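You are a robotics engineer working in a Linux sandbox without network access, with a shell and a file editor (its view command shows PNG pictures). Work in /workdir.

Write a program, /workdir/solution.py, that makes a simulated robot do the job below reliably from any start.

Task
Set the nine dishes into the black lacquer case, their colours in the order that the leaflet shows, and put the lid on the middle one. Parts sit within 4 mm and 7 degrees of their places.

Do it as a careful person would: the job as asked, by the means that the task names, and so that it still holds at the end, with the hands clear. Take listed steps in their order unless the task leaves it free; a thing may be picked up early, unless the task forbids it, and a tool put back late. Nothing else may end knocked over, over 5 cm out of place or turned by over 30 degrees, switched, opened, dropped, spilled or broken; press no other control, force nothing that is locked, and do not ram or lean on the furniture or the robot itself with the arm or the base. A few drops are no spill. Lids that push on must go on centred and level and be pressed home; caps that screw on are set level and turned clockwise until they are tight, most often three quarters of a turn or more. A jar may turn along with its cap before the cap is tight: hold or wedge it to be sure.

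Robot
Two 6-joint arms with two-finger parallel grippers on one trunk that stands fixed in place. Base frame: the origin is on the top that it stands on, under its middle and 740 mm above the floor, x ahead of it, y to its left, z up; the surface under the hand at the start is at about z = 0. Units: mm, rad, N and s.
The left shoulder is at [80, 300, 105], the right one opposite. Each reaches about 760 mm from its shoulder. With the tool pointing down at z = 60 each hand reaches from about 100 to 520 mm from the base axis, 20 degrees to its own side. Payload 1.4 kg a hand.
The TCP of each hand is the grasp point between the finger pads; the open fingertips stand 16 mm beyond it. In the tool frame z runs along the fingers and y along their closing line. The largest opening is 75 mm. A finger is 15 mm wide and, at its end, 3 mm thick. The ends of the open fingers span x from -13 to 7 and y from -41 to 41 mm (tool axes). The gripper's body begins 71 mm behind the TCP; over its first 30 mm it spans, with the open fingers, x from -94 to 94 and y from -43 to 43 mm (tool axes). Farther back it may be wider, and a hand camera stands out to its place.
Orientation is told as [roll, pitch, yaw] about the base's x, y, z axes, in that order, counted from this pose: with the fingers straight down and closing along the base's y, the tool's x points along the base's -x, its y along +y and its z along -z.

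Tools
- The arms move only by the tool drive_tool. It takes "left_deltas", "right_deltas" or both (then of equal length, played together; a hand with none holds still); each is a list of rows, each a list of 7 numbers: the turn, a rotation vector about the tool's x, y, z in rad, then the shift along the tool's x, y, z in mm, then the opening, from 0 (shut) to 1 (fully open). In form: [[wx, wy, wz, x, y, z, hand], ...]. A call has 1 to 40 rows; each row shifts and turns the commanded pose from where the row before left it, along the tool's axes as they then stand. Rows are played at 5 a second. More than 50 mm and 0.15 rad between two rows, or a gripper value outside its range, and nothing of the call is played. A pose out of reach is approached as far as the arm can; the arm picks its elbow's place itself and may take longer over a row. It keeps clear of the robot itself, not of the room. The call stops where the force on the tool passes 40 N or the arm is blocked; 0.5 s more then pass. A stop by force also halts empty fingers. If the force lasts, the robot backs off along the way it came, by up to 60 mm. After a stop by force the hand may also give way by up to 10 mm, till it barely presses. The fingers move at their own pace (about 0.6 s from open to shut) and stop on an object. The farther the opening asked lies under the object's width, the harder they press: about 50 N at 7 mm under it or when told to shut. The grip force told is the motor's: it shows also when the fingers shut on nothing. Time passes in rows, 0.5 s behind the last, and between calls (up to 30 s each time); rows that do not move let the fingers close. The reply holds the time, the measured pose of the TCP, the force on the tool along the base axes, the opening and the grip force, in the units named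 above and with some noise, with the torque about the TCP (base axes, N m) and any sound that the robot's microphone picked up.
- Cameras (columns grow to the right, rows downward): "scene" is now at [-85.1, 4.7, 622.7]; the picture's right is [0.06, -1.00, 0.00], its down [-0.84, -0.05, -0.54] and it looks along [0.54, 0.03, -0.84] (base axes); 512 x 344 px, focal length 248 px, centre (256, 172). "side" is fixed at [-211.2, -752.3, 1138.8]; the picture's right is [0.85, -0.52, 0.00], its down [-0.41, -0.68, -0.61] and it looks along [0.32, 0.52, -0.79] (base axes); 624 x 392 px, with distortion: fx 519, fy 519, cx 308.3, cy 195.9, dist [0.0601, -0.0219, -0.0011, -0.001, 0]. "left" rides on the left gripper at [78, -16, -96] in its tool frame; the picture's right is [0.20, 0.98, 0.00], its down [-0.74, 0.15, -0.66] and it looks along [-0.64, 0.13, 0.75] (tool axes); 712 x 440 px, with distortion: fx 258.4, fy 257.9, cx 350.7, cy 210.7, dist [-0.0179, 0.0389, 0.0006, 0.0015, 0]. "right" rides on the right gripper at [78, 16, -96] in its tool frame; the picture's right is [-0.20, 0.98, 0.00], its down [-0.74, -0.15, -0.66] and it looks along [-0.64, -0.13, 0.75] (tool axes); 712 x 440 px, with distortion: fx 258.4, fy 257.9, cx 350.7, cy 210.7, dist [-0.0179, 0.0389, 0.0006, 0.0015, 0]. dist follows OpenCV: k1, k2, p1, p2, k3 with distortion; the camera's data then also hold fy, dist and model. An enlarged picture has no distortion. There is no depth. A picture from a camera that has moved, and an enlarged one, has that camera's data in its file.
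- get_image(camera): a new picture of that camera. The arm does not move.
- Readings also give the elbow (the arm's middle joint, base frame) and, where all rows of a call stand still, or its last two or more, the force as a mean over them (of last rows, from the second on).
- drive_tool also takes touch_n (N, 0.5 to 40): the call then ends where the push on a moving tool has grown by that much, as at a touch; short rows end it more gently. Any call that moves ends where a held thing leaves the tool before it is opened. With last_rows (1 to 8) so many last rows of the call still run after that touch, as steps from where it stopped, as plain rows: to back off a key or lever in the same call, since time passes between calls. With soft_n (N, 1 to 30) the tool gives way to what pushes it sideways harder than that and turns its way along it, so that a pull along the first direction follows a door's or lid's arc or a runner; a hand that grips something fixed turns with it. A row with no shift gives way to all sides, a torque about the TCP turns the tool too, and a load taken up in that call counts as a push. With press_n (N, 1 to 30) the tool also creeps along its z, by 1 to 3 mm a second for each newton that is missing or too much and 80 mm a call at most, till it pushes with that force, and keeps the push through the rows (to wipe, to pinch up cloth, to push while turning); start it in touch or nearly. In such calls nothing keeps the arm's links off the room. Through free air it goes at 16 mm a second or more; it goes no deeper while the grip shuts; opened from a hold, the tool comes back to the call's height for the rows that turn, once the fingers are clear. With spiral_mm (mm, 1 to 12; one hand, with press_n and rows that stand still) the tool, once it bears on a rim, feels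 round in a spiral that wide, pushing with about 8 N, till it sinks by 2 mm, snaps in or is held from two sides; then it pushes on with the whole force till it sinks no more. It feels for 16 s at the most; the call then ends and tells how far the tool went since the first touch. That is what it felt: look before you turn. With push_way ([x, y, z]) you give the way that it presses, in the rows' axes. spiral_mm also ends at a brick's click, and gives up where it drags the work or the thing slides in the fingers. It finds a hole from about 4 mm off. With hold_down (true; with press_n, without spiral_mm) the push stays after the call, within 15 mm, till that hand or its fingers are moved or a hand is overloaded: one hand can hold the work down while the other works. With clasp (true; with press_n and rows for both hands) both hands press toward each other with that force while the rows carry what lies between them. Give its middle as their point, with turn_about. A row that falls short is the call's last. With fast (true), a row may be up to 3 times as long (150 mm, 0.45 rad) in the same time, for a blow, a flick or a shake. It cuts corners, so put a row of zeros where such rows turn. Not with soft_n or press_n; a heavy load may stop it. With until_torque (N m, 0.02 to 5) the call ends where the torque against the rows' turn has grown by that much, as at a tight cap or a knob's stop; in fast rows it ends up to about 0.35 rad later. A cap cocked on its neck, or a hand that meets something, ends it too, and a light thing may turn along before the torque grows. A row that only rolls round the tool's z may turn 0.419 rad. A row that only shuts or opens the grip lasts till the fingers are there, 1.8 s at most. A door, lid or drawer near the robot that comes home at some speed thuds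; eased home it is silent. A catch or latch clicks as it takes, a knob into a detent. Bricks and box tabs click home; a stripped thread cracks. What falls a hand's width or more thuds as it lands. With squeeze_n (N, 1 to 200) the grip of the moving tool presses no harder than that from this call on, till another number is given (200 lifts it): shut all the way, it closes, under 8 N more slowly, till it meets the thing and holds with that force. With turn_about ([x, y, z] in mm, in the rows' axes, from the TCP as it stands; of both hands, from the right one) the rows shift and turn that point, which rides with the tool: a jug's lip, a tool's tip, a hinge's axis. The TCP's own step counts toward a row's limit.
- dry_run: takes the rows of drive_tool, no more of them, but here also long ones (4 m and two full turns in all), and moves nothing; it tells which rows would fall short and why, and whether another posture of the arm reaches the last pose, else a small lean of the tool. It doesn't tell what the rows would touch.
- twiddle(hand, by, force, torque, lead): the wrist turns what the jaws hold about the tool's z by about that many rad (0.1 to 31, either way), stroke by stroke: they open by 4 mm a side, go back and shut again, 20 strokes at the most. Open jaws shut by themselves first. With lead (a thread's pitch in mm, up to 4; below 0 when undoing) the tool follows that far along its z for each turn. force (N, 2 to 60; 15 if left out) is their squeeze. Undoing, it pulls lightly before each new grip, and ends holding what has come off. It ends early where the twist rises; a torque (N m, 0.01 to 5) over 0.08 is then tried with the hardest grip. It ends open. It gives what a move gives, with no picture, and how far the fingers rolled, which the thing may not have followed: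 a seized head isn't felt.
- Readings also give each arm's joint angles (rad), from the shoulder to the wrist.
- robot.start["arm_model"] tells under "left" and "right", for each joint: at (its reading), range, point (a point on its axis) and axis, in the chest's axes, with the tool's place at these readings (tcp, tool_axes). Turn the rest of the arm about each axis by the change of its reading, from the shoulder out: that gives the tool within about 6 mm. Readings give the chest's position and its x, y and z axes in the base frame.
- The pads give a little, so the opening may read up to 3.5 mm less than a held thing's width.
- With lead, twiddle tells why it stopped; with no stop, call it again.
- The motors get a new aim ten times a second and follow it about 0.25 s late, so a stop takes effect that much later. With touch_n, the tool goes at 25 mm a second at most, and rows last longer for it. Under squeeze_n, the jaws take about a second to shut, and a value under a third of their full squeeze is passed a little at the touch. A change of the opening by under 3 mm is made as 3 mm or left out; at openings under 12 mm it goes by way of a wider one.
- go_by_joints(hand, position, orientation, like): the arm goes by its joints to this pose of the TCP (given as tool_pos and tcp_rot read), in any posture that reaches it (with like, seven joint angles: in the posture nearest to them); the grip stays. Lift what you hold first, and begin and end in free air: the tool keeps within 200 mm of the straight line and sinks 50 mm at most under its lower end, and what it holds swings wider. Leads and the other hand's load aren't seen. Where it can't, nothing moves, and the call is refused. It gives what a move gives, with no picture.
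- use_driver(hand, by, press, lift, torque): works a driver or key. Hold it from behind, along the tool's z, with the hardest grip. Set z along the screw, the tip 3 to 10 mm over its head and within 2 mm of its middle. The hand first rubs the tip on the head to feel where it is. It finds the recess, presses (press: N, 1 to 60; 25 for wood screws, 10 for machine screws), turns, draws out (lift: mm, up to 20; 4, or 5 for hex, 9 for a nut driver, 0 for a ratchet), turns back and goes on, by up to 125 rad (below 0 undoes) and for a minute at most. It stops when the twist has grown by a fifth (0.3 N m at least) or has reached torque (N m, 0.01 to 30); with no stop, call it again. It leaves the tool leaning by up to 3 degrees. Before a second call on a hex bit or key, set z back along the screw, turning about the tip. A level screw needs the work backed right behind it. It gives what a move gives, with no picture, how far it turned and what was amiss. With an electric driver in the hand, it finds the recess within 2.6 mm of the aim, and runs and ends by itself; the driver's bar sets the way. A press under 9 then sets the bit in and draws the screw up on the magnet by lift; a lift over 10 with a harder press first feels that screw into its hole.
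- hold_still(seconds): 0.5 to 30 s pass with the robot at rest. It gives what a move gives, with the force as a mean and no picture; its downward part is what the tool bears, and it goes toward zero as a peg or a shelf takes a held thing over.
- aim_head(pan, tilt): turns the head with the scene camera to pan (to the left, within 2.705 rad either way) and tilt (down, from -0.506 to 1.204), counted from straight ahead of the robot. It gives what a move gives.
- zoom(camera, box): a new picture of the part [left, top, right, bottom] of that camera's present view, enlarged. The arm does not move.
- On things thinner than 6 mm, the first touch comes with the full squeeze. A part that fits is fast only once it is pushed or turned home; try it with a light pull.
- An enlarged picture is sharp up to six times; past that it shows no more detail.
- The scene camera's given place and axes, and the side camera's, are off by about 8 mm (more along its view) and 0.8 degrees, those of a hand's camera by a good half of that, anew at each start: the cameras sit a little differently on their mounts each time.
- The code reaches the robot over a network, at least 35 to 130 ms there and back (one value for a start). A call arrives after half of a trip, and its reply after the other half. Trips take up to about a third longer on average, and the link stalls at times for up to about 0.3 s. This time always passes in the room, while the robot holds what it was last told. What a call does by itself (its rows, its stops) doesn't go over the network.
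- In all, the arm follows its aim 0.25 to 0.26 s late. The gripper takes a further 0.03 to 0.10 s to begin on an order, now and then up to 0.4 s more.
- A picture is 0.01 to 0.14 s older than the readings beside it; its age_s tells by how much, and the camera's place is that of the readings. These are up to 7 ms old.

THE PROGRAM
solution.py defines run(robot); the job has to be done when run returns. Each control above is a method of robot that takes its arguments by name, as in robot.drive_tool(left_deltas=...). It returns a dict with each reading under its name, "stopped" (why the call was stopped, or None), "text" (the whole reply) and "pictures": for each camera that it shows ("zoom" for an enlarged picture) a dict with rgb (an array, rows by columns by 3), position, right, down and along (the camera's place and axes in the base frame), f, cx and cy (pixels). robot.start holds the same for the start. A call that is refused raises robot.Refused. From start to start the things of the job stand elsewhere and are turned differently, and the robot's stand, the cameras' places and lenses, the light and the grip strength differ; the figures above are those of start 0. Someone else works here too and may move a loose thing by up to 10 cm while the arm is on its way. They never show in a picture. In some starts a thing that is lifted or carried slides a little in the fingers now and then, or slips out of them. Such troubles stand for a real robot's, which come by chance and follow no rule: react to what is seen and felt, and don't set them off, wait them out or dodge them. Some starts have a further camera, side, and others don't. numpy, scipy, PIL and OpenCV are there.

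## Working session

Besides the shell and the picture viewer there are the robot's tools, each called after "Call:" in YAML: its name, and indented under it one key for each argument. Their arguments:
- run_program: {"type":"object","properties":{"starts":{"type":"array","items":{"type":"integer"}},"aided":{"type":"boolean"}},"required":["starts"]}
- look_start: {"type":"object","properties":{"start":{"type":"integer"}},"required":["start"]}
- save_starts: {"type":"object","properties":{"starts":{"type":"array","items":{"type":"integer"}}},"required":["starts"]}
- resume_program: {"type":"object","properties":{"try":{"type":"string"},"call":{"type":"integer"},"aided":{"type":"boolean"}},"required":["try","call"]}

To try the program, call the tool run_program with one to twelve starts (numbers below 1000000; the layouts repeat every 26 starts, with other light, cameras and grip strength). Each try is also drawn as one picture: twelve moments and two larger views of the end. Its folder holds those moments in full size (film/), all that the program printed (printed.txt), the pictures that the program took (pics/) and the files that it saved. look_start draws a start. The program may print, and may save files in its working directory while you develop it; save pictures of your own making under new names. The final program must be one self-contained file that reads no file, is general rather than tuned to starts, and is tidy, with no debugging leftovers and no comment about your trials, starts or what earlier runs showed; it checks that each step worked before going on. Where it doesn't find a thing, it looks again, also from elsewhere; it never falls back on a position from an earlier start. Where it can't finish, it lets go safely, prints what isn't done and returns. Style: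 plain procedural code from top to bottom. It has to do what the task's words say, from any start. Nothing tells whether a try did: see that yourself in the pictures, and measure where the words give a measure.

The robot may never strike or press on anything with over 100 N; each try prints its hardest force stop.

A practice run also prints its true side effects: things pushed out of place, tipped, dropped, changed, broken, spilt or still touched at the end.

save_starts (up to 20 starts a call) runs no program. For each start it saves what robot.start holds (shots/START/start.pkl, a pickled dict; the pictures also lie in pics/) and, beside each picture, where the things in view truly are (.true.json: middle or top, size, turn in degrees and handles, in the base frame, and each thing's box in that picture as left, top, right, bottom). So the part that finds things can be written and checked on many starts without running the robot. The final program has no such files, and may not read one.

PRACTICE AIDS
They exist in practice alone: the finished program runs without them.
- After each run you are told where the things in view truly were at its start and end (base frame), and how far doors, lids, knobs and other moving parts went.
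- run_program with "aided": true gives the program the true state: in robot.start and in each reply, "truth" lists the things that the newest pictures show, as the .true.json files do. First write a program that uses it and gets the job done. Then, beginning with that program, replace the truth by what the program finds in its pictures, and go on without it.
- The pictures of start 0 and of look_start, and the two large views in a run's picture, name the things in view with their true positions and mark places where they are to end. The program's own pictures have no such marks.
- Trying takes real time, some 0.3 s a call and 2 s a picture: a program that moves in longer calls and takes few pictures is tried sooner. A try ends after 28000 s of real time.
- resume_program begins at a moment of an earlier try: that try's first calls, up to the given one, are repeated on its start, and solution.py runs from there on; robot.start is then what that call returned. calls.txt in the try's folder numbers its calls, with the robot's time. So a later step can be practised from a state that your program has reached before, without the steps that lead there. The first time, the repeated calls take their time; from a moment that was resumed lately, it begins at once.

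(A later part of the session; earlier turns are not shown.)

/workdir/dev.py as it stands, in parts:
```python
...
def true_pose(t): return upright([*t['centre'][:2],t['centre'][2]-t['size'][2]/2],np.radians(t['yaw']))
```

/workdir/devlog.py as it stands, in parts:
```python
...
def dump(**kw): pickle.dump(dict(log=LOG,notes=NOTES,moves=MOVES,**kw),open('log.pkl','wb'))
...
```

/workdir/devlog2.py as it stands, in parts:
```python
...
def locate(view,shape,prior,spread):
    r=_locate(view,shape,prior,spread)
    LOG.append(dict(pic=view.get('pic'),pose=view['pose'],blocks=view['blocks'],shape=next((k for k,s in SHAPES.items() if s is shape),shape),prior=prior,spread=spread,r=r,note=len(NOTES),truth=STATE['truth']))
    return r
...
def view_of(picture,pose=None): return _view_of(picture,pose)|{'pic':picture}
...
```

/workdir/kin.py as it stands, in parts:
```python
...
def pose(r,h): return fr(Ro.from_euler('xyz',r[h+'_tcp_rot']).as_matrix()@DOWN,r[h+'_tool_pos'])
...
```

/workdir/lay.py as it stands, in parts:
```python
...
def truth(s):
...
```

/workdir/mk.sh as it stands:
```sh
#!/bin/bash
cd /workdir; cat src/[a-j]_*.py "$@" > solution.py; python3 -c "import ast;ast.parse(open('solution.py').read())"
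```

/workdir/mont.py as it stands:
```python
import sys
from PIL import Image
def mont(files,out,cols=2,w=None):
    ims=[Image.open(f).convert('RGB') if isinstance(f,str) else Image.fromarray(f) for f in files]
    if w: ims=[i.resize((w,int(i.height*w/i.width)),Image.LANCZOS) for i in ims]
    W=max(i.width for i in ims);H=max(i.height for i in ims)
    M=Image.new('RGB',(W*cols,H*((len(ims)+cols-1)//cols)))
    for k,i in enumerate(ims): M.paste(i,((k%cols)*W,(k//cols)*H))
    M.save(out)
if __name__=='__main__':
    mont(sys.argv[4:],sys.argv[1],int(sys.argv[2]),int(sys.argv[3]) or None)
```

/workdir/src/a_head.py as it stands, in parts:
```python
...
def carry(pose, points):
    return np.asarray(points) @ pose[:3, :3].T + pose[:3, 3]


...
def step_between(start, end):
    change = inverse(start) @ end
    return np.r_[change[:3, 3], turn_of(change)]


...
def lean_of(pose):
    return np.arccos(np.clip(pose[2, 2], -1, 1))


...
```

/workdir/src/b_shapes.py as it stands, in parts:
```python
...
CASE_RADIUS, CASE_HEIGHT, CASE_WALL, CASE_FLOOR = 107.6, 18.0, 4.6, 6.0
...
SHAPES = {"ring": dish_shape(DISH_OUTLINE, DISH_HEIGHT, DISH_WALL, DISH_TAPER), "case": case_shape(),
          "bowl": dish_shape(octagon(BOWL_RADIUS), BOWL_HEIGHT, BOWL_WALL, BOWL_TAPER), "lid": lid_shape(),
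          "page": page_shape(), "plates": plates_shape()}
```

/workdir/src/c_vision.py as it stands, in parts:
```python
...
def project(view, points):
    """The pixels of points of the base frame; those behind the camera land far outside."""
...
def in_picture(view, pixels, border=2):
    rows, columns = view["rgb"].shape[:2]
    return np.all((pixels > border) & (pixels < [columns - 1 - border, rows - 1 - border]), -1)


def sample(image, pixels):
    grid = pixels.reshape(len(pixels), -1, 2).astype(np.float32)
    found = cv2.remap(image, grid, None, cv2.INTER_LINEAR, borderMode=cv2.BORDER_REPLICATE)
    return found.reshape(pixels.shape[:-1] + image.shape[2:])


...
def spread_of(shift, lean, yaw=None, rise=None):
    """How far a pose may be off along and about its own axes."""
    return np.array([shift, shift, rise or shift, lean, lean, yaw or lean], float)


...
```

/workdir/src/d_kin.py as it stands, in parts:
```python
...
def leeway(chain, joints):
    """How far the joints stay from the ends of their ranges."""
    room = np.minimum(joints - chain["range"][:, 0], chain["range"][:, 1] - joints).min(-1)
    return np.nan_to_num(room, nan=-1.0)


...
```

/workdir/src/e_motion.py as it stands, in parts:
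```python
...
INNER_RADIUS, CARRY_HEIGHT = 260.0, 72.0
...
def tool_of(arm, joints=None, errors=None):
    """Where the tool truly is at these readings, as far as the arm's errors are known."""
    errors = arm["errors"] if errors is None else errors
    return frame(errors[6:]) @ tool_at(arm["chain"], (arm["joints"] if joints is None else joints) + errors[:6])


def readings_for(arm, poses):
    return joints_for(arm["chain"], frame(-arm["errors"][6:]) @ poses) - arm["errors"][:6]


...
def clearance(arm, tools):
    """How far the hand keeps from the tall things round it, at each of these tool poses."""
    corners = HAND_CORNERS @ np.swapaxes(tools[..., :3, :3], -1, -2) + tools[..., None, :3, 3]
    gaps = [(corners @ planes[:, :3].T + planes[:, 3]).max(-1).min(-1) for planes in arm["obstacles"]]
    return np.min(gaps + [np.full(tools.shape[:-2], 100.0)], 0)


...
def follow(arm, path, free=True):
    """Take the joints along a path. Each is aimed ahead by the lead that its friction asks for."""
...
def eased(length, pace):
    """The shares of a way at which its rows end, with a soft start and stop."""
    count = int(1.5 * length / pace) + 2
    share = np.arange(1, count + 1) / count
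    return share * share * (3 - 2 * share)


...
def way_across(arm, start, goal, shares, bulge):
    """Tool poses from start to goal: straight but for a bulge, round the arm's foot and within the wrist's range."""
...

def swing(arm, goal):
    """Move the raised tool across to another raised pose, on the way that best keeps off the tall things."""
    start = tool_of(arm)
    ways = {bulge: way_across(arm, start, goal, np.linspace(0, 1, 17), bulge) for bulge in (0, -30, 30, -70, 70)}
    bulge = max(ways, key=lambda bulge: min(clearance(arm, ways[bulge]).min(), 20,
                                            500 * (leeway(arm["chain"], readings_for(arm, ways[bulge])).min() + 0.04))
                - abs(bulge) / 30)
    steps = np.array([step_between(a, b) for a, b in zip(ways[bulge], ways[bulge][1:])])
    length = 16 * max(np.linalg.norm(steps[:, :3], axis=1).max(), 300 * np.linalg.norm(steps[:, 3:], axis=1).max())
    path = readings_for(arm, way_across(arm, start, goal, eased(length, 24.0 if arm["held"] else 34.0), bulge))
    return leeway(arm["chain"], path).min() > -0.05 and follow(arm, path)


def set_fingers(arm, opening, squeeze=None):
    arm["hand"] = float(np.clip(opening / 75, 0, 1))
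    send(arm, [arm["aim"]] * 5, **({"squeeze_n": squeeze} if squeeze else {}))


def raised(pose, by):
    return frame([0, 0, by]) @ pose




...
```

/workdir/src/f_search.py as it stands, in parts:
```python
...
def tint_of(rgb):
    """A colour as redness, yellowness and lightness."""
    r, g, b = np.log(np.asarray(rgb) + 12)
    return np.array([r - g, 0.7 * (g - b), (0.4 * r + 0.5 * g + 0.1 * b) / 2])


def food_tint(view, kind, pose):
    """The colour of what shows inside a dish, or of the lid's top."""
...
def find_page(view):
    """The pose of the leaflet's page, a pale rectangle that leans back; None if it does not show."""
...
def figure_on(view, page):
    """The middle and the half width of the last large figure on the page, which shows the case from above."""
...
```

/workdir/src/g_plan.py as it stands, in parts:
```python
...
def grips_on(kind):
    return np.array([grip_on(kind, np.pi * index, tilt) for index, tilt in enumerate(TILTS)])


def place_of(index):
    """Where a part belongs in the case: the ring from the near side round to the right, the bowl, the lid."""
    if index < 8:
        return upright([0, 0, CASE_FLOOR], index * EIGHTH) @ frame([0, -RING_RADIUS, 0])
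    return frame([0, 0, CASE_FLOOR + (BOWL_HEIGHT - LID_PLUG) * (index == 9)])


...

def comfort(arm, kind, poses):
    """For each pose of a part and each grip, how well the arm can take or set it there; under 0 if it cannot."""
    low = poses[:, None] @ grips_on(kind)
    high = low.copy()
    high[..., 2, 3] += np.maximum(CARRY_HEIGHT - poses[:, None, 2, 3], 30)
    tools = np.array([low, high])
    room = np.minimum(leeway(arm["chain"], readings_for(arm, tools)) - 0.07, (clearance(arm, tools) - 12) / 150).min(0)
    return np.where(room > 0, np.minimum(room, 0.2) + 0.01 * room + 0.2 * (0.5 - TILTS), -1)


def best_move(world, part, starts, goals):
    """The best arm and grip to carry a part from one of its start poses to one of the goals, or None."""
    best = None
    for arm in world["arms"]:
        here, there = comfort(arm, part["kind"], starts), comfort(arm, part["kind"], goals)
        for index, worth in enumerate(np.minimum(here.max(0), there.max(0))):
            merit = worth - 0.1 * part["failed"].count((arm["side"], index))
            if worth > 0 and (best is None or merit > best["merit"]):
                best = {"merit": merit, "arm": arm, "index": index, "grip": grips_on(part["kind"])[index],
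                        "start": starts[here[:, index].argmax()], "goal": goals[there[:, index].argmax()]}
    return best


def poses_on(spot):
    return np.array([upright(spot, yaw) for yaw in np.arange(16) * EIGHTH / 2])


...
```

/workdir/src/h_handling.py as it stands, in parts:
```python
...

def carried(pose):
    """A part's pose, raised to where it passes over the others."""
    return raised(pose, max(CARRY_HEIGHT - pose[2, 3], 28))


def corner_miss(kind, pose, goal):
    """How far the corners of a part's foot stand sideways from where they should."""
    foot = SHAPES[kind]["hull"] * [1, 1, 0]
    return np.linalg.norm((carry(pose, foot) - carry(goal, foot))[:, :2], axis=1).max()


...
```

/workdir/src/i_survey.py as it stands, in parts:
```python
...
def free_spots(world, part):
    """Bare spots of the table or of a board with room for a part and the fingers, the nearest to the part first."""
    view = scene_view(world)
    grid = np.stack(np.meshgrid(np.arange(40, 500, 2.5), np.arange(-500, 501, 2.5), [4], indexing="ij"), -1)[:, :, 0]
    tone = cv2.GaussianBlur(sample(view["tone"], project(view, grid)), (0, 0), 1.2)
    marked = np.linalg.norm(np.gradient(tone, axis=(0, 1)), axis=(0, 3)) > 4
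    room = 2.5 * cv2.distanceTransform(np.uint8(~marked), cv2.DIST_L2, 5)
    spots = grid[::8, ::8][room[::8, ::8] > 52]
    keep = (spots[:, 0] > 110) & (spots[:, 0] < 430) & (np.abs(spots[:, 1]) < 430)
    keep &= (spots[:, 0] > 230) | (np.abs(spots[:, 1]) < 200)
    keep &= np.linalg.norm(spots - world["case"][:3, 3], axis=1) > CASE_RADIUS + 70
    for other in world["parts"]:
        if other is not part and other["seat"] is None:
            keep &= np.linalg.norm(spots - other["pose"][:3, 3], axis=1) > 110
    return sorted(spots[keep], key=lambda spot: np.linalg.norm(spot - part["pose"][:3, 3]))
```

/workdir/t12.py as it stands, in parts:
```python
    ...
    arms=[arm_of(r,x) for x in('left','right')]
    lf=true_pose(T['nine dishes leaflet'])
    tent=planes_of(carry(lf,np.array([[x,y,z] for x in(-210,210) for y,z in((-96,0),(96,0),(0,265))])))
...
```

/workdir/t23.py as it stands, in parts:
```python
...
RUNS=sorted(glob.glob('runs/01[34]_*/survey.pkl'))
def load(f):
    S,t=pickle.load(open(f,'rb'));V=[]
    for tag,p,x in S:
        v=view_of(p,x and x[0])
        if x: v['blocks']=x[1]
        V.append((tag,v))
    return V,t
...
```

View /workdir/m1.png

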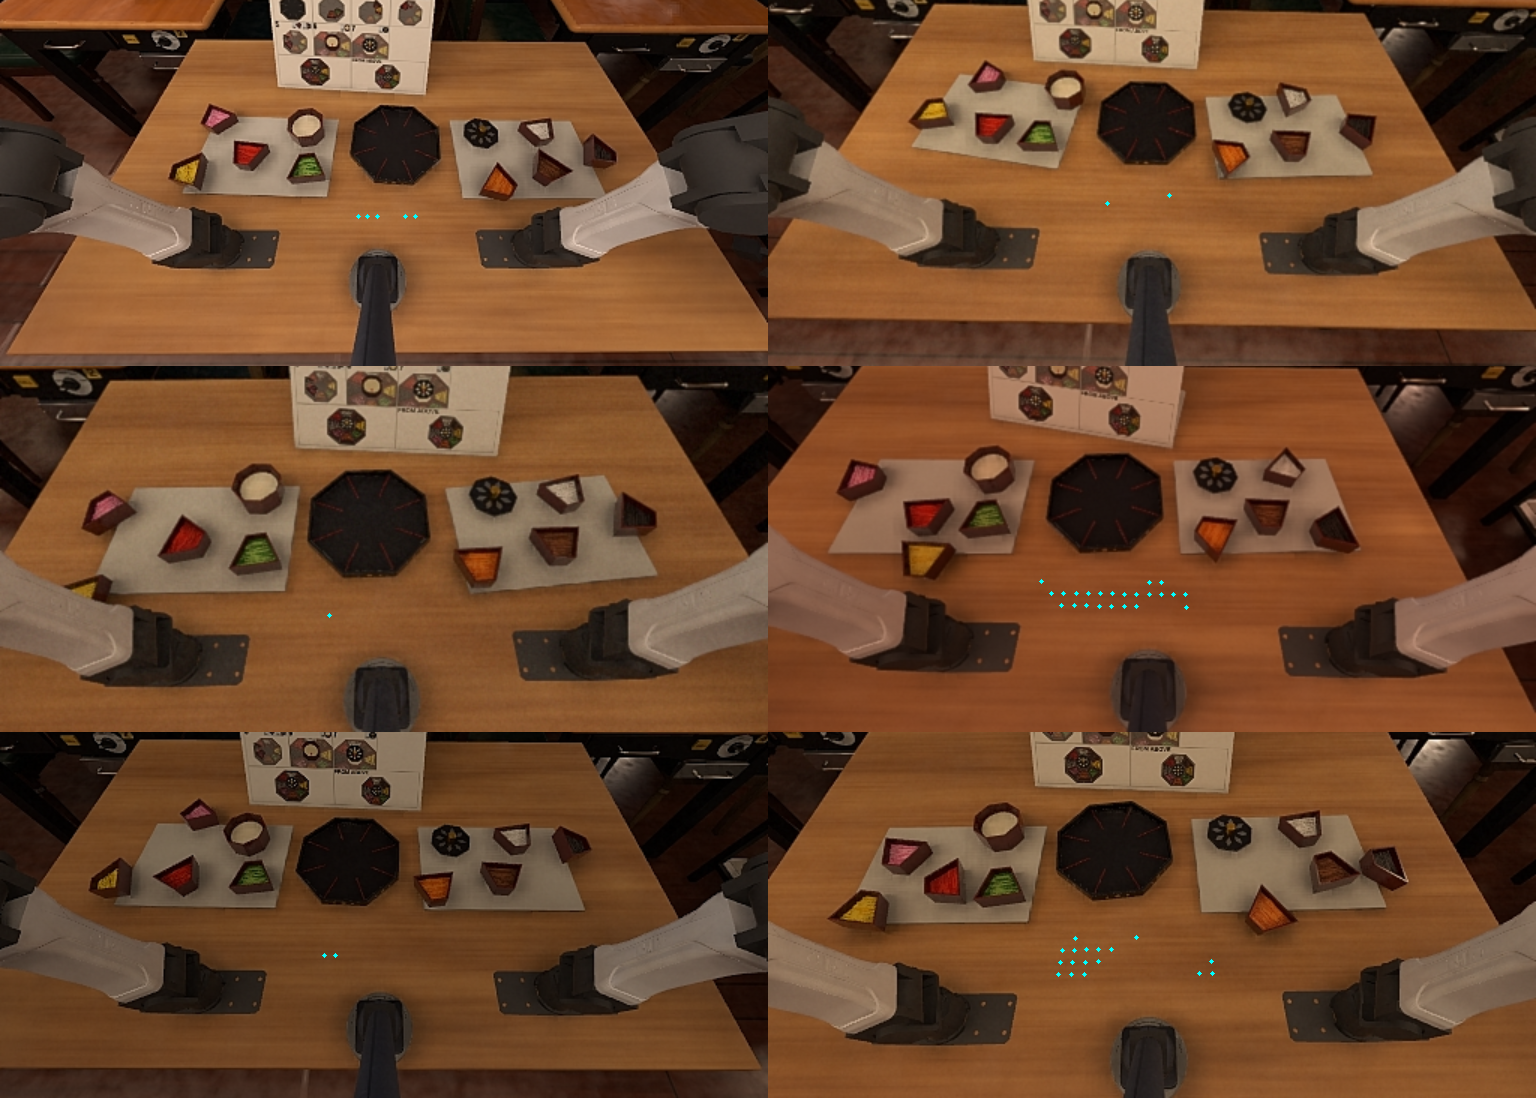

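```bash
cd /workdir && python3 - <<'EOF'
s=open('src/e_motion.py').read()
a=s.index('def swing(');b=s.index('def set_fingers')
s=s[:a]+'''def best_way(arm, start, goal):
    """The room that the best way across leaves to the tall things and to the joints' ends, and that way's bulge."""
    ways = []
    for bulge in (0, -30, 30, -70, 70):
        poses = way_across(arm, start, goal, np.linspace(0, 1, 17), bulge)
        room = min(clearance(arm, poses).min(), 500 * (leeway(arm["chain"], readings_for(arm, poses)).min() + 0.04), 20)
        ways.append((room - abs(bulge) / 30, bulge))
    return max(ways)


def swing(arm, goal):
    """Move the raised tool across to another raised pose."""
    start = tool_of(arm)
    bulge = best_way(arm, start, goal)[1]
    rough = way_across(arm, start, goal, np.linspace(0, 1, 13), bulge)
    steps = np.array([step_between(a, b) for a, b in zip(rough, rough[1:])])
    length = 12 * max(np.linalg.norm(steps[:, :3], axis=1).max(), 300 * np.linalg.norm(steps[:, 3:], axis=1).max())
    path = readings_for(arm, way_across(arm, start, goal, eased(length, 24.0 if arm["held"] else 34.0), bulge))
    return leeway(arm["chain"], path).min() > -0.05 and follow(arm, path)


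'''+s[b:]
open('src/e_motion.py','w').write(s)
s=open('src/g_plan.py').read()
a=s.index('def best_move(');b=s.index('def poses_on')
s=s[:a]+'''def best_move(world, part, starts, goals):
    """The best arm and grip to carry a part from one of its start poses to one of the goals, or None."""
    moves, grips = [], grips_on(part["kind"])
    for arm in world["arms"]:
        here, there = comfort(arm, part["kind"], starts), comfort(arm, part["kind"], goals)
        for index, worth in enumerate(np.minimum(here.max(0), there.max(0))):
            if worth > 0:
                moves.append({"merit": worth - 0.1 * part["failed"].count((arm["side"], index)), "arm": arm, "index": index,
                              "grip": grips[index], "start": starts[here[:, index].argmax()], "goal": goals[there[:, index].argmax()]})
    for move in sorted(moves, key=lambda move: -move["merit"]):
        if best_way(move["arm"], carried(move["start"]) @ move["grip"], carried(move["goal"]) @ move["grip"])[0] > 8:
            return move
    return None


'''+s[b:]
s=s.replace('''def comfort(''','''def carried(pose):
    """A part's pose, raised to where it passes over the others."""
    return raised(pose, max(CARRY_HEIGHT - pose[2, 3], 28))


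def comfort(''')
open('src/g_plan.py','w').write(s)
s=open('src/h_handling.py').read()
a=s.index('def carried(');b=s.index('def corner_miss')
open('src/h_handling.py','w').write(s[:a]+s[b:])
s=open('src/i_survey.py').read()
s=s.replace('''    spots = grid[::10, ::10].reshape(-1, 3)
''','''    spots = grid[::10, ::10].reshape(-1, 3)
    if lean_of(part["pose"]) < 0.05:
        spots, room = np.r_[spots, [[*part["pose"][:2, 3], 4]]], np.r_[room, 50]
''')
s=s.replace("np.where(spots[:, 0] > 230, 430, 200)","np.where(spots[:, 0] > 230, 480, 200)").replace('axis=1) > 110\n','axis=1) > 100\n')
open('src/i_survey.py','w').write(s)
EOF
sed -i "s/lf=true_pose(T\['nine dishes leaflet'\])/lf=true_pose(T['nine dishes leaflet']) if 'nine dishes leaflet' in T else upright([540,50,0],0)/" t34.py; python3 t34.py
```

```text
0 r1 l1 l2 r1 r1R(116,0s,[340.0, -425.0]) l1 r3 l0 l2 r1
1 r0 l2 l3 r1 r0 l1 r2 l0 l2 r1
2 r1 l1 l0R(94,0s,[140.0, 175.0]) r2 r3<0.05> l1 r3 l1 l2 r2
3 r1 r3[20,0.39,-70] l1 r1 r1 l0 r2 l0 l1 r1
4 r1 l2 l0R(108,0s,[140.0, 75.0]) r1 r0R(144,0s,[367.0, -395.0]) l2 r2 l0 l2 r1
5 r1 l1 l0R(83,0s,[329.0, 474.0]) r1 r1R(113,0s,[389.0, -329.0]) l1 r0R(182,0s,[312.0, -446.0]) l1 l2 r2
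6 r1 l0 l1 r1 r2 l0 r0R(112,1s,[215.0, -125.0]) l0 l1 r2
7 r1 l1 l0R(76,0s,[115.0, 100.0]) r0R(96,0s,[298.0, -308.0]) r3 l1 r0R(170,0s,[327.0, -469.0]) l0 l2 r2
8 r0R(61,0s,[187.0, -162.0]) l1 l2 r1 r1 l1 r3 l0 l1 r1
9 r0R(88,0s,[140.0, -175.0]) l2 l3 r2 r3 l2 r3 l1 l2 r2
10 r1 l1 l2 r1 r2<0.08> l1 r0R(192,0s,[326.0, -469.0]) l0 l2 r2
11 r1 l1 l3 r2 r3 l1 r3<0.02> l0 l2 r2
12 r1 l1 l2 r2 r3 l1 r3<0.08> l0 l1 r2
13 r0R(65,0s,[226.0, -191.0]) l1 l0R(78,0s,[233.0, 439.0]) r1 r2 l1 r3 l0 l2 r1
14 r1 l1 l2 r1<0.09> r3 l1 r0R(183,0s,[140.0, -175.0]) l1 l2 r2
15 r0 r2[20,0.29,-70] l0R(48,0s,[115.0, 75.0]) r0 r1 l1 r2 l0 l2 r0
16 r1[-8,0.20,30] NONER(98,2s,None) NONER(98,2s,None) NONER(112,2s,None) NONER(131,3s,None) NONER(154,3s,None) NONER(188,4s,None) l2<0.07> NONER(228,5s,None) NONER(260,5s,None)
17 r1[19,0.23,30] l0 l0R(76,0s,[140.0, 125.0]) r2 r3<0.07> l0 r0R(173,0s,[115.0, -100.0]) l1 l1 r2
18 r0R(66,0s,[242.0, -108.0]) l1 l2 r2 r3<0.08> l1 r0R(178,0s,[165.0, -175.0]) l1 l1 r2
19 r1 l1 l0R(93,0s,[303.0, 432.0]) r2 r0R(127,0s,[376.0, -333.0]) l1 r3<0.02> l1 l2 r2
20 r0 l2 l0R(75,0s,[140.0, 25.0]) r1 r2 l1 r2 l1 l2 r1
21 r0R(90,0s,[209.0, -191.0]) l1 l0R(97,0s,[165.0, 50.0]) r2 r0R(129,0s,[165.0, 25.0]) l0R(145,0s,[271.0, 355.0]) r0R(189,0s,[115.0, -125.0]) l0 l1 r2
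22 r1 l2 l0R(103,0s,[140.0, 150.0]) r1 r0R(145,0s,[367.0, -345.0]) l0R(172,0s,[330.0, 320.0]) r3 l0 l2 r2
23 r1 l1 l0R(77,0s,[232.0, 474.0]) r1 r0R(110,0s,[381.0, -344.0]) l1 r3 l0 l2 r1
24 r0R(65,0s,[251.0, -160.0]) l1 l1R(95,0s,[352.0, 465.0]) r1 r2 l1 r3 l1 l2 r2
25 r1 l1 l2 r1 r2 l1 r0R(174,0s,[265.0, -400.0]) l1 l2 r2
```

```bash
cd /workdir && ./mk.sh devlog2.py
```

```text
(no output)
```

Call:
run_program:
  starts: [104]
  aided: true

```text
start 104: the program ran to its end; ended at 990 s after 522 calls; force stops 0; side effects: none; picture: runs/015_start104/film.png
truly, at the start (base frame, mm): lacquer case middle [315.0, -4.0, 9.0], turned -89.0 degrees; carrot dish middle [227.0, -177.0, 26.0], turned -175.0 degrees; cucumber dish middle [269.0, 200.0, 26.0], turned 56.0 degrees; egg yolk dish middle [232.0, 486.0, 23.0], turned -45.0 degrees; beef dish middle [281.0, -310.0, 26.0], turned 86.0 degrees; egg white dish middle [380.0, -317.0, 26.0], turned 177.0 degrees; pepper dish middle [271.0, 310.0, 26.0], turned 99.0 degrees; mushroom dish middle [240.0, -456.0, 26.0], turned 180.0 degrees; radish dish middle [381.0, 398.0, 26.0], turned -142.0 degrees; wheat wrap dish middle [381.0, 227.0, 32.0], turned -76.0 degrees; inlaid lid middle [386.0, -219.0, 24.0], turned -102.0 degrees; dish board middle [328.0, -310.0, 4.0], turned -90.0 degrees; dish board middle [318.0, 313.0, 4.0], turned -86.0 degrees; nine dishes leaflet middle [619.0, 37.0, 133.0], turned -86.0 degrees
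truly, at the end (base frame, mm): lacquer case middle [315.0, -4.0, 9.0], turned -89.0 degrees; carrot dish middle [242.0, -5.0, 24.0], turned -89.0 degrees; cucumber dish middle [262.0, -56.0, 24.0], turned -45.0 degrees; egg yolk dish middle [315.0, -77.0, 24.0], turned 1.0 degrees; beef dish middle [317.0, 71.0, 24.0], turned -179.0 degrees; egg white dish middle [389.0, -2.0, 24.0], turned 90.0 degrees; pepper dish middle [367.0, 48.0, 24.0], turned 136.0 degrees; mushroom dish middle [366.0, -55.0, 24.0], turned 45.0 degrees; radish dish middle [263.0, 48.0, 24.0], turned -135.0 degrees; wheat wrap dish middle [315.0, -3.0, 30.0], turned -134.0 degrees; inlaid lid middle [314.0, -3.0, 63.0], turned -89.0 degrees
Done: the nine dishes are in the case and the lid is on the middle one.
```

```bash
cd /workdir; grep -v "^[0-9]* L[0-9]*    at" runs/015_start104/log.txt | cut -c1-170 | head -60; ls runs/015_start104/pics | grep -i zoom | grep png | head -8 | tr '\n' ' '; python3 mont.py m1.png 2 800 $(ls runs/015_start104/pics/*zoom.png | head -6)
```

```text
0 L1 calib left 0.93
10 L2 calib right 0.93
21 L14 case True [316.95, -4.09, 0.0] -88.89 0.98
21 L60 all [0.93, 0.93, 0.93, 0.93, 0.92, 0.92, 0.92, 0.91, 0.95, 0.95]
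21 L60 ready None [[1.0, -0.0, -1.0], [2.0, 2.0, -1.0], [-0.0, -2.0, 2.0], [-40.0, -147.0, -1.0], [3.0, -3.0, -1.0], [2.0, 2.0, -1.0], [43.0, 145.0, -1.0], [4.0, 5.0, -1.
21 L61 case True [316.9, -4.06, 0.0] -88.88 0.98
21 L80 find carrot dish True [228.06, -177.55, 7.0] [1.0, -1.0, -1.0]
21 L80  move ('right', 3, 0.27)
43 L81   tint True 0.09000000357627869
51 L85  take True 56.2 [0.2, 0.03, 1.57, 0.11, 0.55, -0.07]
72 L105  left carrot dish [1.7, 0.4, 0.8, 0.1, -0.8, 0.1] T [0.7, 1.0, 0.0] tilt 0 yaw 0
88 L106 case True [316.9, -4.0, -0.0] -89.01 0.98
88 L126 find cucumber dish True [271.02, 201.67, 7.0] [2.0, 2.0, -1.0]
88 L126  move ('left', 2, 0.26)
102 L127   tint True 0.14000000059604645
110 L129 STOP drive_tool stopped in row 7 (left hand): the held thing left the tool; the commanded pose is now the measured one
110 L129 STOPPED left [266.8, 200.87, 90.03]
110 L129   glide FAILED
110 L131   held LOST 0.0 0.32 0.34
110 L131  take FAILED 0.0
110 L131  PUT ASIDE
124 L132 case True [316.9, -3.97, 0.0] -89.0 0.98
124 L152 find cucumber dish True [275.84, 212.83, 7.0] [2.0, 1.0, -1.0]
124 L152  move ('left', 4, 0.24)
138 L153   tint True 0.14000000059604645
146 L157  take True 56.3 [0.39, 0.06, 1.16, 1.06, 0.86, -0.27]
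168 L177  left cucumber dish [-0.7, -0.6, -0.3, 0.4, 0.4, -0.2] T [-2.0, -0.2, 0.0] tilt 0 yaw -1
190 L178 case True [316.85, -3.87, 0.0] -89.13 0.98
190 L199 find egg yolk dish True [232.2, 484.32, 7.0] [0.0, -2.0, 2.0]
190 L199  move ('left', 4, 0.09)
200 L201  take FAILED 75.0
208 L202 case True [316.85, -3.85, 0.0] -89.14 0.98
208 L223 find egg yolk dish True [299.73, 549.26, 7.0] [-2.0, -2.0, 7.0]
208 L223  move ('left', 6, 0.09)
218 L224   tint True 0.09000000357627869
229 L230  take True 56.5 [-0.08, -0.03, -0.61, -0.1, -0.04, 0.21]
260 L250  left egg yolk dish [-0.8, 0.4, -0.1, 0.4, 0.2, 0.0] T [-1.3, 1.0, 0.0] tilt 0 yaw 0
284 L251 case True [316.75, -3.78, 0.0] -89.19 0.98
284 L273 find beef dish True [241.44, -457.36, 7.0] [-40.0, -147.0, -1.0]
284 L273  move None
284 L273  spots 94
284 L273  move ('right', 1, 0.3)
292 L274   tint True 0.10999999940395355
303 L280  take True 55.8 [2.01, 0.26, 1.87, -0.49, 0.67, -0.42]
326 L282  lowered [241.44, -457.36, 4.0] [241.45, -450.32, 75.76]
334 L283 case True [316.75, -3.76, 0.0] -89.22 0.98
334 L305 find beef dish True [241.1, -454.59, 7.0] [-40.0, -145.0, -1.0]
334 L305  move ('right', 2, 0.23)
345 L306   tint True 0.07999999821186066
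355 L311  take True 56.3 [0.19, 0.31, 1.01, -0.77, 0.78, 0.09]
386 L340  left beef dish [-0.4, 1.0, -1.4, 0.0, -0.4, -0.3] T [-243.7, -114.1, 2.0] tilt 0 yaw -5
404 L341 case True [316.54, -3.8, 0.0] -89.32 0.98
404 L364 find egg white dish True [383.33, -319.6, 7.0] [3.0, -3.0, -1.0]
404 L364  move None
404 L364  spots 104
404 L364  move ('right', 1, 0.27)
416 L365   tint True 0.10000000149011612
425 L369  take True 56.2 [-0.1, 0.07, -0.69, -0.89, 0.74, -0.62]
447 L371  lowered [390.0, -425.0, 4.0] [390.17, -428.11, 79.55]
460 L372 case True [316.64, -3.8, 0.0] -89.3 0.98
011_zoom.png 012_zoom.png 013_zoom.png 014_zoom.png 015_zoom.png 016_zoom.png 017_zoom.png 019_zoom.png 
```

View /workdir/m1.png

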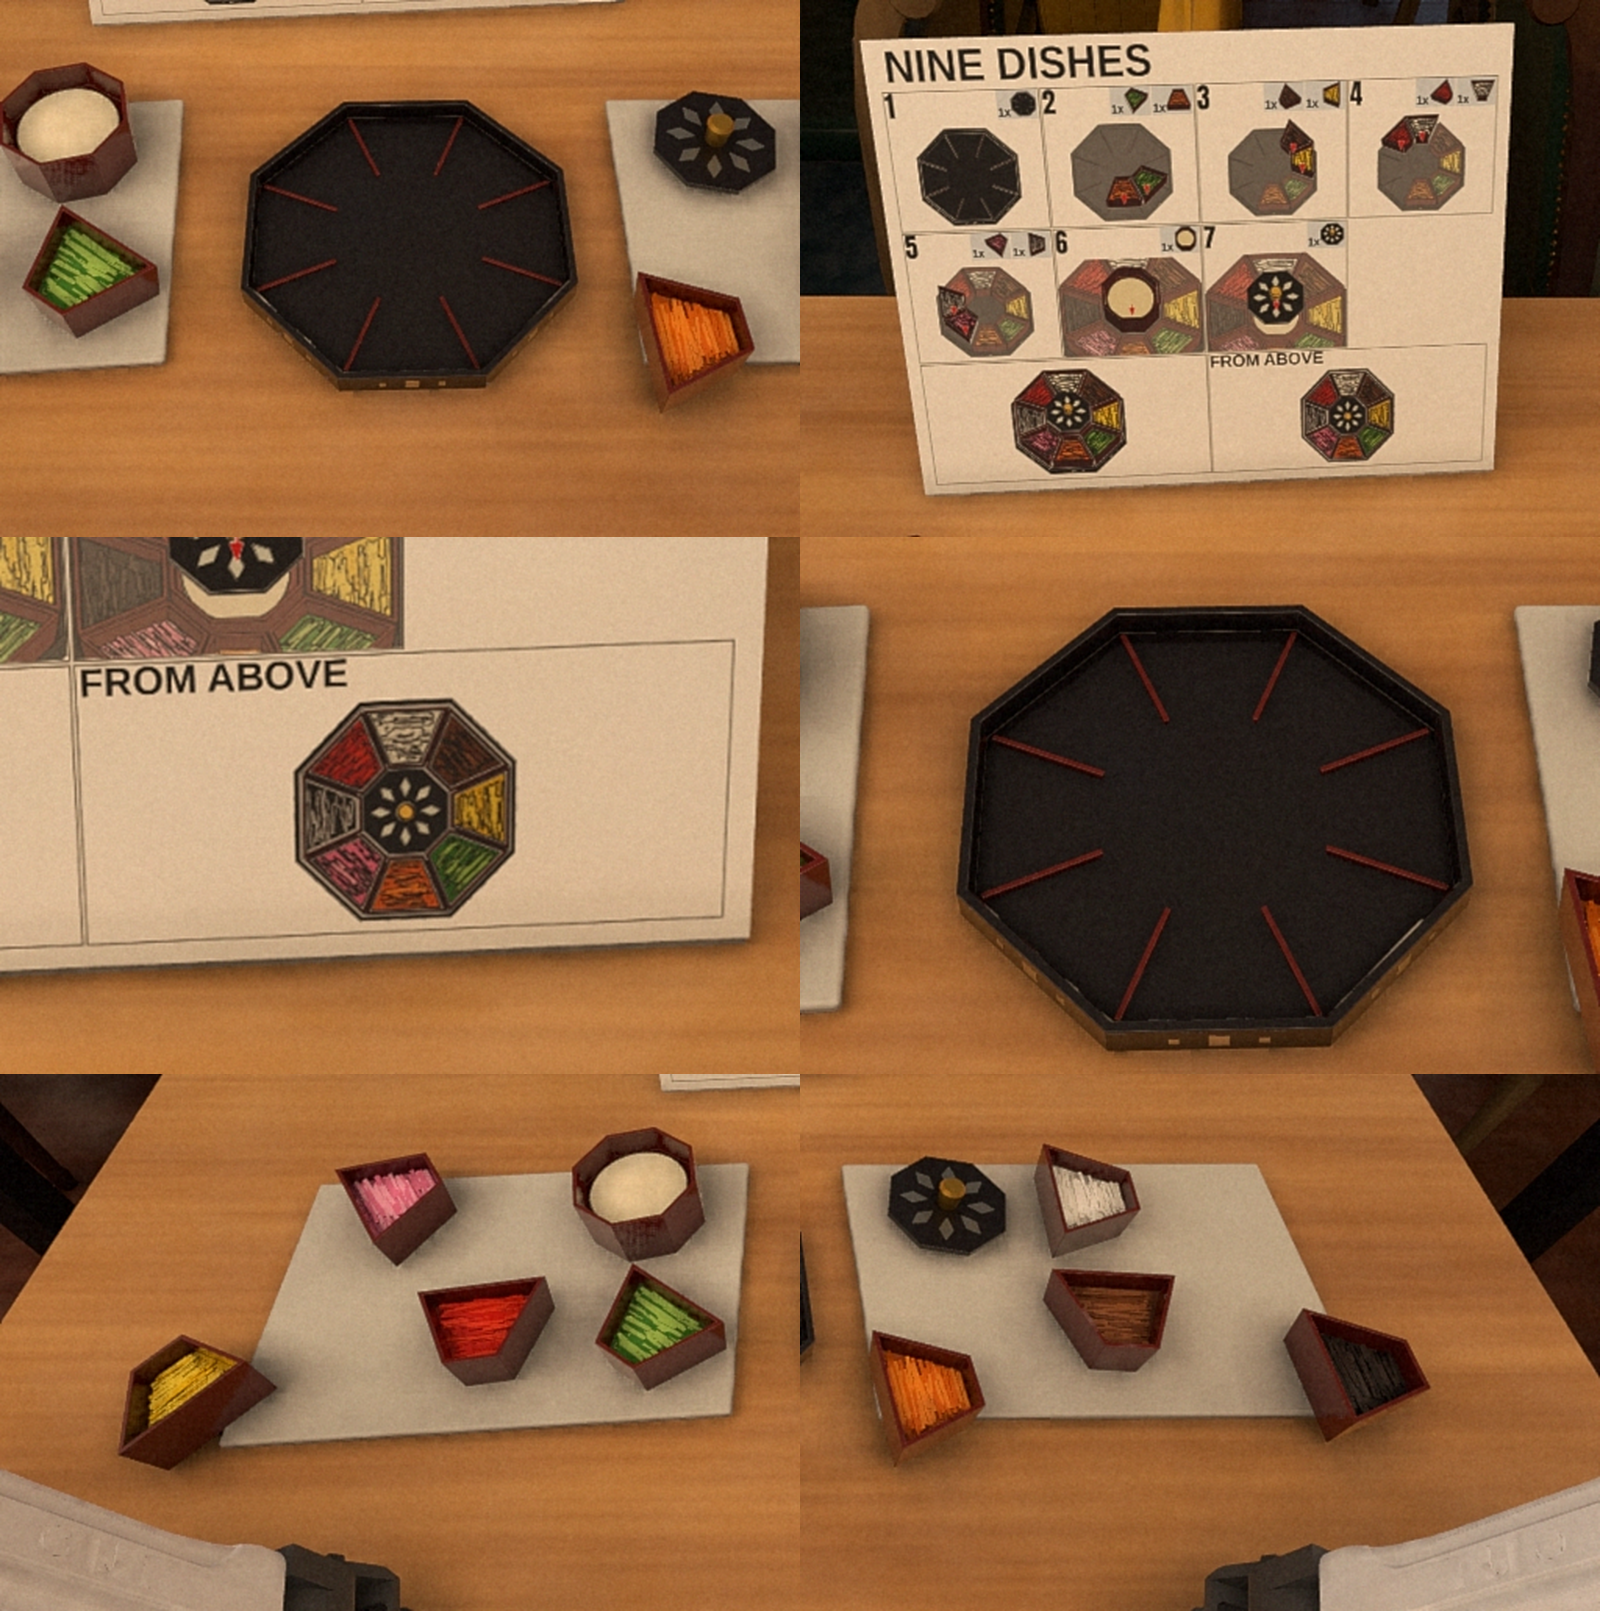

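```bash
cd /workdir && cat > t35.py <<'EOF'
from t23 import *
import itertools
NAMES=['carrot dish','cucumber dish','egg yolk dish','beef dish','egg white dish','pepper dish','mushroom dish','radish dish']
FIX=pickle.load(open('FIX.pkl','rb'));np.set_printoptions(precision=2,suppress=True,linewidth=200);DATA=[]
def fields(view,page,figure):
    patch=np.stack(np.meshgrid(np.linspace(-16,16,21),np.linspace(-17,15,21),[0]),-1).reshape(-1,3)
    f=np.array([carry(place_of(i),patch)*[1,1,0] for i in range(8)])*figure[2]/CASE_RADIUS
    return sample(view['rgb'],project(view,carry(page,f+[*figure[:2],0])))
for f in RUNS:
    V,t=load(f);W=dict(V)
    for tag,v in V:
        if tag!='hand': v['pose']=FIX[f]@v['pose']
    page=find_page(W['wide']);page=locate(W['leaflet'],SHAPES['page'],page,spread_of(3,.01))[0];fig=figure_on(W['leaflet'],page);D=[]
    for n in NAMES:
        T=true_pose(t[n]);c=[]
        for tag,v in V:
            if tag in('tile380','tile-380','hand') and in_picture(v,project(v,T[:3,3]),15):
                e,q,_=locate(v,SHAPES['ring'],T,spread_of(4 if tag!='hand' else 12,.1,.08,5));x=food_tint(v,'ring',e)
                if x is not None: c.append((q-.1*(tag=='hand'),tuple(x)))
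        D.append(max(c)[1])
    DATA.append((fields(W['oct'],page,fig),np.array(D)))
L=pickle.load(open('runs/015_start104/log.pkl','rb'))['log'];l=[x for x in L if isinstance(x['shape'],str) and x['shape']=='page'][-1]
import json
from PIL import Image
j=json.load(open('runs/015_start104/pics/013_zoom.json'));j['rgb']=np.array(Image.open('runs/015_start104/pics/013_zoom.png').convert('RGB'))
page=l['r'][0];fig=figure_on(view_of(l['pic'],l['pose']),page);T=lay_t=__import__('lay').truth(0);D=[]
for n in NAMES:
    x=max((x for x in L[:60] if isinstance(x['shape'],str) and x['shape']=='ring' and np.linalg.norm(x['r'][0][:2,3]-T[n]['centre'][:2])<20),key=lambda x:x['r'][1]);D.append(food_tint(view_of(x['pic'],x['pose']),'ring',x['r'][0]))
DATA.append((fields(view_of(j,l['pose']),page,fig),np.array(D)))
pickle.dump(DATA,open('TINT.pkl','wb'))
EOF
python3 t35.py; cat > t36.py <<'EOF'
from dev import *
import itertools
DATA=pickle.load(open('TINT.pkl','rb'));np.set_printoptions(precision=2,suppress=True,linewidth=200)
PERM=np.array(list(itertools.permutations(range(8))))
def sat(c,share):
    t=tint_of(c.T).T;return t
E={'mean':lambda c:tint_of(c.mean(0)),'median':lambda c:tint_of(np.median(c,0)),'p75':lambda c:tint_of(np.percentile(c,75,axis=0)),'p25':lambda c:tint_of(np.percentile(c,25,axis=0))}
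for name,e in E.items():
    P=np.array([[e(c) for c in F] for F,D in DATA]);S=np.array([D for F,D in DATA])
    st=lambda t:(t-t.mean(1,keepdims=True))/t.std(1,keepdims=True)
    print(name);print(np.c_[st(P).mean(0),st(P).std(0),st(S).mean(0),st(S).std(0)])
    for w in (1,.6,.4,.25):
        m=[];who=[]
        for p,s in zip(st(P),st(S)):
            c=(((p[:,None]-s)*[1,1,w])**2).sum(2);tot=c[np.arange(8),PERM].sum(1);k=1+tot[1:].argmin();m.append(tot[k]-tot[0]);who.append(''.join(str(i) for i in np.flatnonzero(PERM[k]!=np.arange(8))))
        print(' ',w,np.array(m),set(who))
EOF
python3 t36.py; grep -c . runs/015_start104/calls.txt; grep -n "joints" runs/015_start104/calls.txt
```

```text
mean
[[ 0.84  0.67 -0.06  0.03  0.06  0.02  0.53  1.2   0.38  0.08  0.25  0.25]
 [-1.5   0.95 -0.19  0.01  0.05  0.03 -1.38  0.66  0.16  0.02  0.12  0.09]
 [-0.28  1.94  1.14  0.01  0.03  0.05 -0.45  1.59  0.81  0.03  0.25  0.12]
 [-0.1  -0.49 -1.71  0.02  0.02  0.03  0.19 -0.02 -0.87  0.02  0.06  0.17]
 [-0.73 -0.52  1.67  0.01  0.02  0.02 -0.78 -0.82  1.36  0.01  0.03  0.09]
 [ 1.91 -0.63 -0.94  0.03  0.02  0.03  2.13 -0.42 -0.88  0.04  0.06  0.13]
 [-0.69 -0.69 -0.07  0.02  0.01  0.05 -0.57 -0.82 -1.73  0.05  0.03  0.23]
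 [ 0.55 -1.22  0.17  0.03  0.02  0.04  0.33 -1.39  0.77  0.03  0.04  0.09]]
  1 [-2.88 -0.73 -2.56 -2.45 -2.4  -0.9   1.2  -2.34 -0.19 -3.11] {'36'}
  0.6 [-0.22  0.55 -0.23 -0.09 -0.05  0.49  1.23 -0.11  0.73 -0.38] {'36'}
  0.4 [0.61 0.96 0.5  0.65 0.68 0.92 1.24 0.59 1.02 0.47] {'36'}
  0.25 [0.73 0.69 0.74 0.66 0.7  0.68 0.61 0.75 0.64 0.69] {'46'}
median
[[ 0.85  0.65 -0.02  0.03  0.06  0.05  0.53  1.2   0.38  0.08  0.25  0.25]
 [-1.51  1.03 -0.35  0.03  0.07  0.05 -1.38  0.66  0.16  0.02  0.12  0.09]
 [-0.3   1.9   1.19  0.02  0.04  0.06 -0.45  1.59  0.81  0.03  0.25  0.12]
 [-0.06 -0.51 -1.7   0.03  0.02  0.05  0.19 -0.02 -0.87  0.02  0.06  0.17]
 [-0.74 -0.52  1.66  0.02  0.02  0.05 -0.78 -0.82  1.36  0.01  0.03  0.09]
 [ 1.89 -0.66 -0.87  0.03  0.03  0.05  2.13 -0.42 -0.88  0.04  0.06  0.13]
 [-0.68 -0.69 -0.01  0.02  0.01  0.07 -0.57 -0.82 -1.73  0.05  0.03  0.23]
 [ 0.56 -1.2   0.09  0.04  0.02  0.06  0.33 -1.39  0.77  0.03  0.04  0.09]]
  1 [-3.15 -0.95 -2.69 -2.53 -2.42 -0.77  1.18 -2.53 -0.14 -3.36] {'36'}
  0.6 [-0.3   0.41 -0.28 -0.13 -0.03  0.55  1.21 -0.16  0.78 -0.47] {'36'}
  0.4 [0.59 0.83 0.47 0.62 0.71 0.97 1.22 0.58 1.06 0.43] {'36'}
  0.25 [0.67 0.64 0.71 0.66 0.69 0.73 0.58 0.71 0.66 0.66] {'46'}
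p75
[[ 0.82  0.69 -0.03  0.03  0.08  0.06  0.53  1.2   0.38  0.08  0.25  0.25]
 [-1.43  0.88 -0.17  0.02  0.06  0.07 -1.38  0.66  0.16  0.02  0.12  0.09]
 [-0.31  1.96  1.13  0.02  0.05  0.06 -0.45  1.59  0.81  0.03  0.25  0.12]
 [-0.03 -0.43 -1.72  0.03  0.05  0.03  0.19 -0.02 -0.87  0.02  0.06  0.17]
 [-0.77 -0.54  1.55  0.01  0.02  0.04 -0.78 -0.82  1.36  0.01  0.03  0.09]
 [ 1.95 -0.64 -1.08  0.04  0.03  0.03  2.13 -0.42 -0.88  0.04  0.06  0.13]
 [-0.73 -0.69  0.01  0.02  0.02  0.06 -0.57 -0.82 -1.73  0.05  0.03  0.23]
 [ 0.5  -1.24  0.32  0.05  0.03  0.04  0.33 -1.39  0.77  0.03  0.04  0.09]]
  1 [-3.09 -0.63 -2.72 -2.4  -2.33 -0.72  1.58 -2.19  0.04 -3.04] {'36'}
  0.6 [-0.19  0.72 -0.16  0.09  0.14  0.75  1.61  0.07  1.02 -0.23] {'36'}
  0.4 [0.72 1.14 0.64 0.87 0.91 1.21 1.46 0.78 1.33 0.65] {'36', '46'}
  0.25 [0.64 0.63 0.63 0.58 0.59 0.62 0.58 0.71 0.55 0.6 ] {'46'}
p25
[[ 0.91  0.6  -0.14  0.06  0.1   0.06  0.53  1.2   0.38  0.08  0.25  0.25]
 [-1.63  0.97 -0.36  0.02  0.07  0.06 -1.38  0.66  0.16  0.02  0.12  0.09]
 [-0.2   1.97  1.24  0.03  0.06  0.1  -0.45  1.59  0.81  0.03  0.25  0.12]
 [-0.23 -0.59 -1.59  0.05  0.03  0.06  0.19 -0.02 -0.87  0.02  0.06  0.17]
 [-0.67 -0.48  1.81  0.02  0.07  0.06 -0.78 -0.82  1.36  0.01  0.03  0.09]
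 [ 1.79 -0.67 -0.62  0.05  0.04  0.09  2.13 -0.42 -0.88  0.04  0.06  0.13]
 [-0.59 -0.64 -0.24  0.03  0.05  0.19 -0.57 -0.82 -1.73  0.05  0.03  0.23]
 [ 0.63 -1.16 -0.09  0.08  0.04  0.08  0.33 -1.39  0.77  0.03  0.04  0.09]]
  1 [-2.62 -1.05 -2.5  -2.53 -2.7  -1.03  0.06 -2.64 -0.55 -3.19] {'36'}
  0.6 [-0.49  0.09 -0.44 -0.47 -0.51  0.06  0.07 -0.49  0.14 -0.69] {'36'}
  0.4 [0.18 0.44 0.2  0.18 0.17 0.41 0.07 0.18 0.35 0.08] {'36'}
  0.25 [0.5  0.61 0.52 0.49 0.51 0.57 0.08 0.51 0.46 0.46] {'36'}
522
60:60 123.8 s go_by_joints
278:278 563.1 s go_by_joints
```

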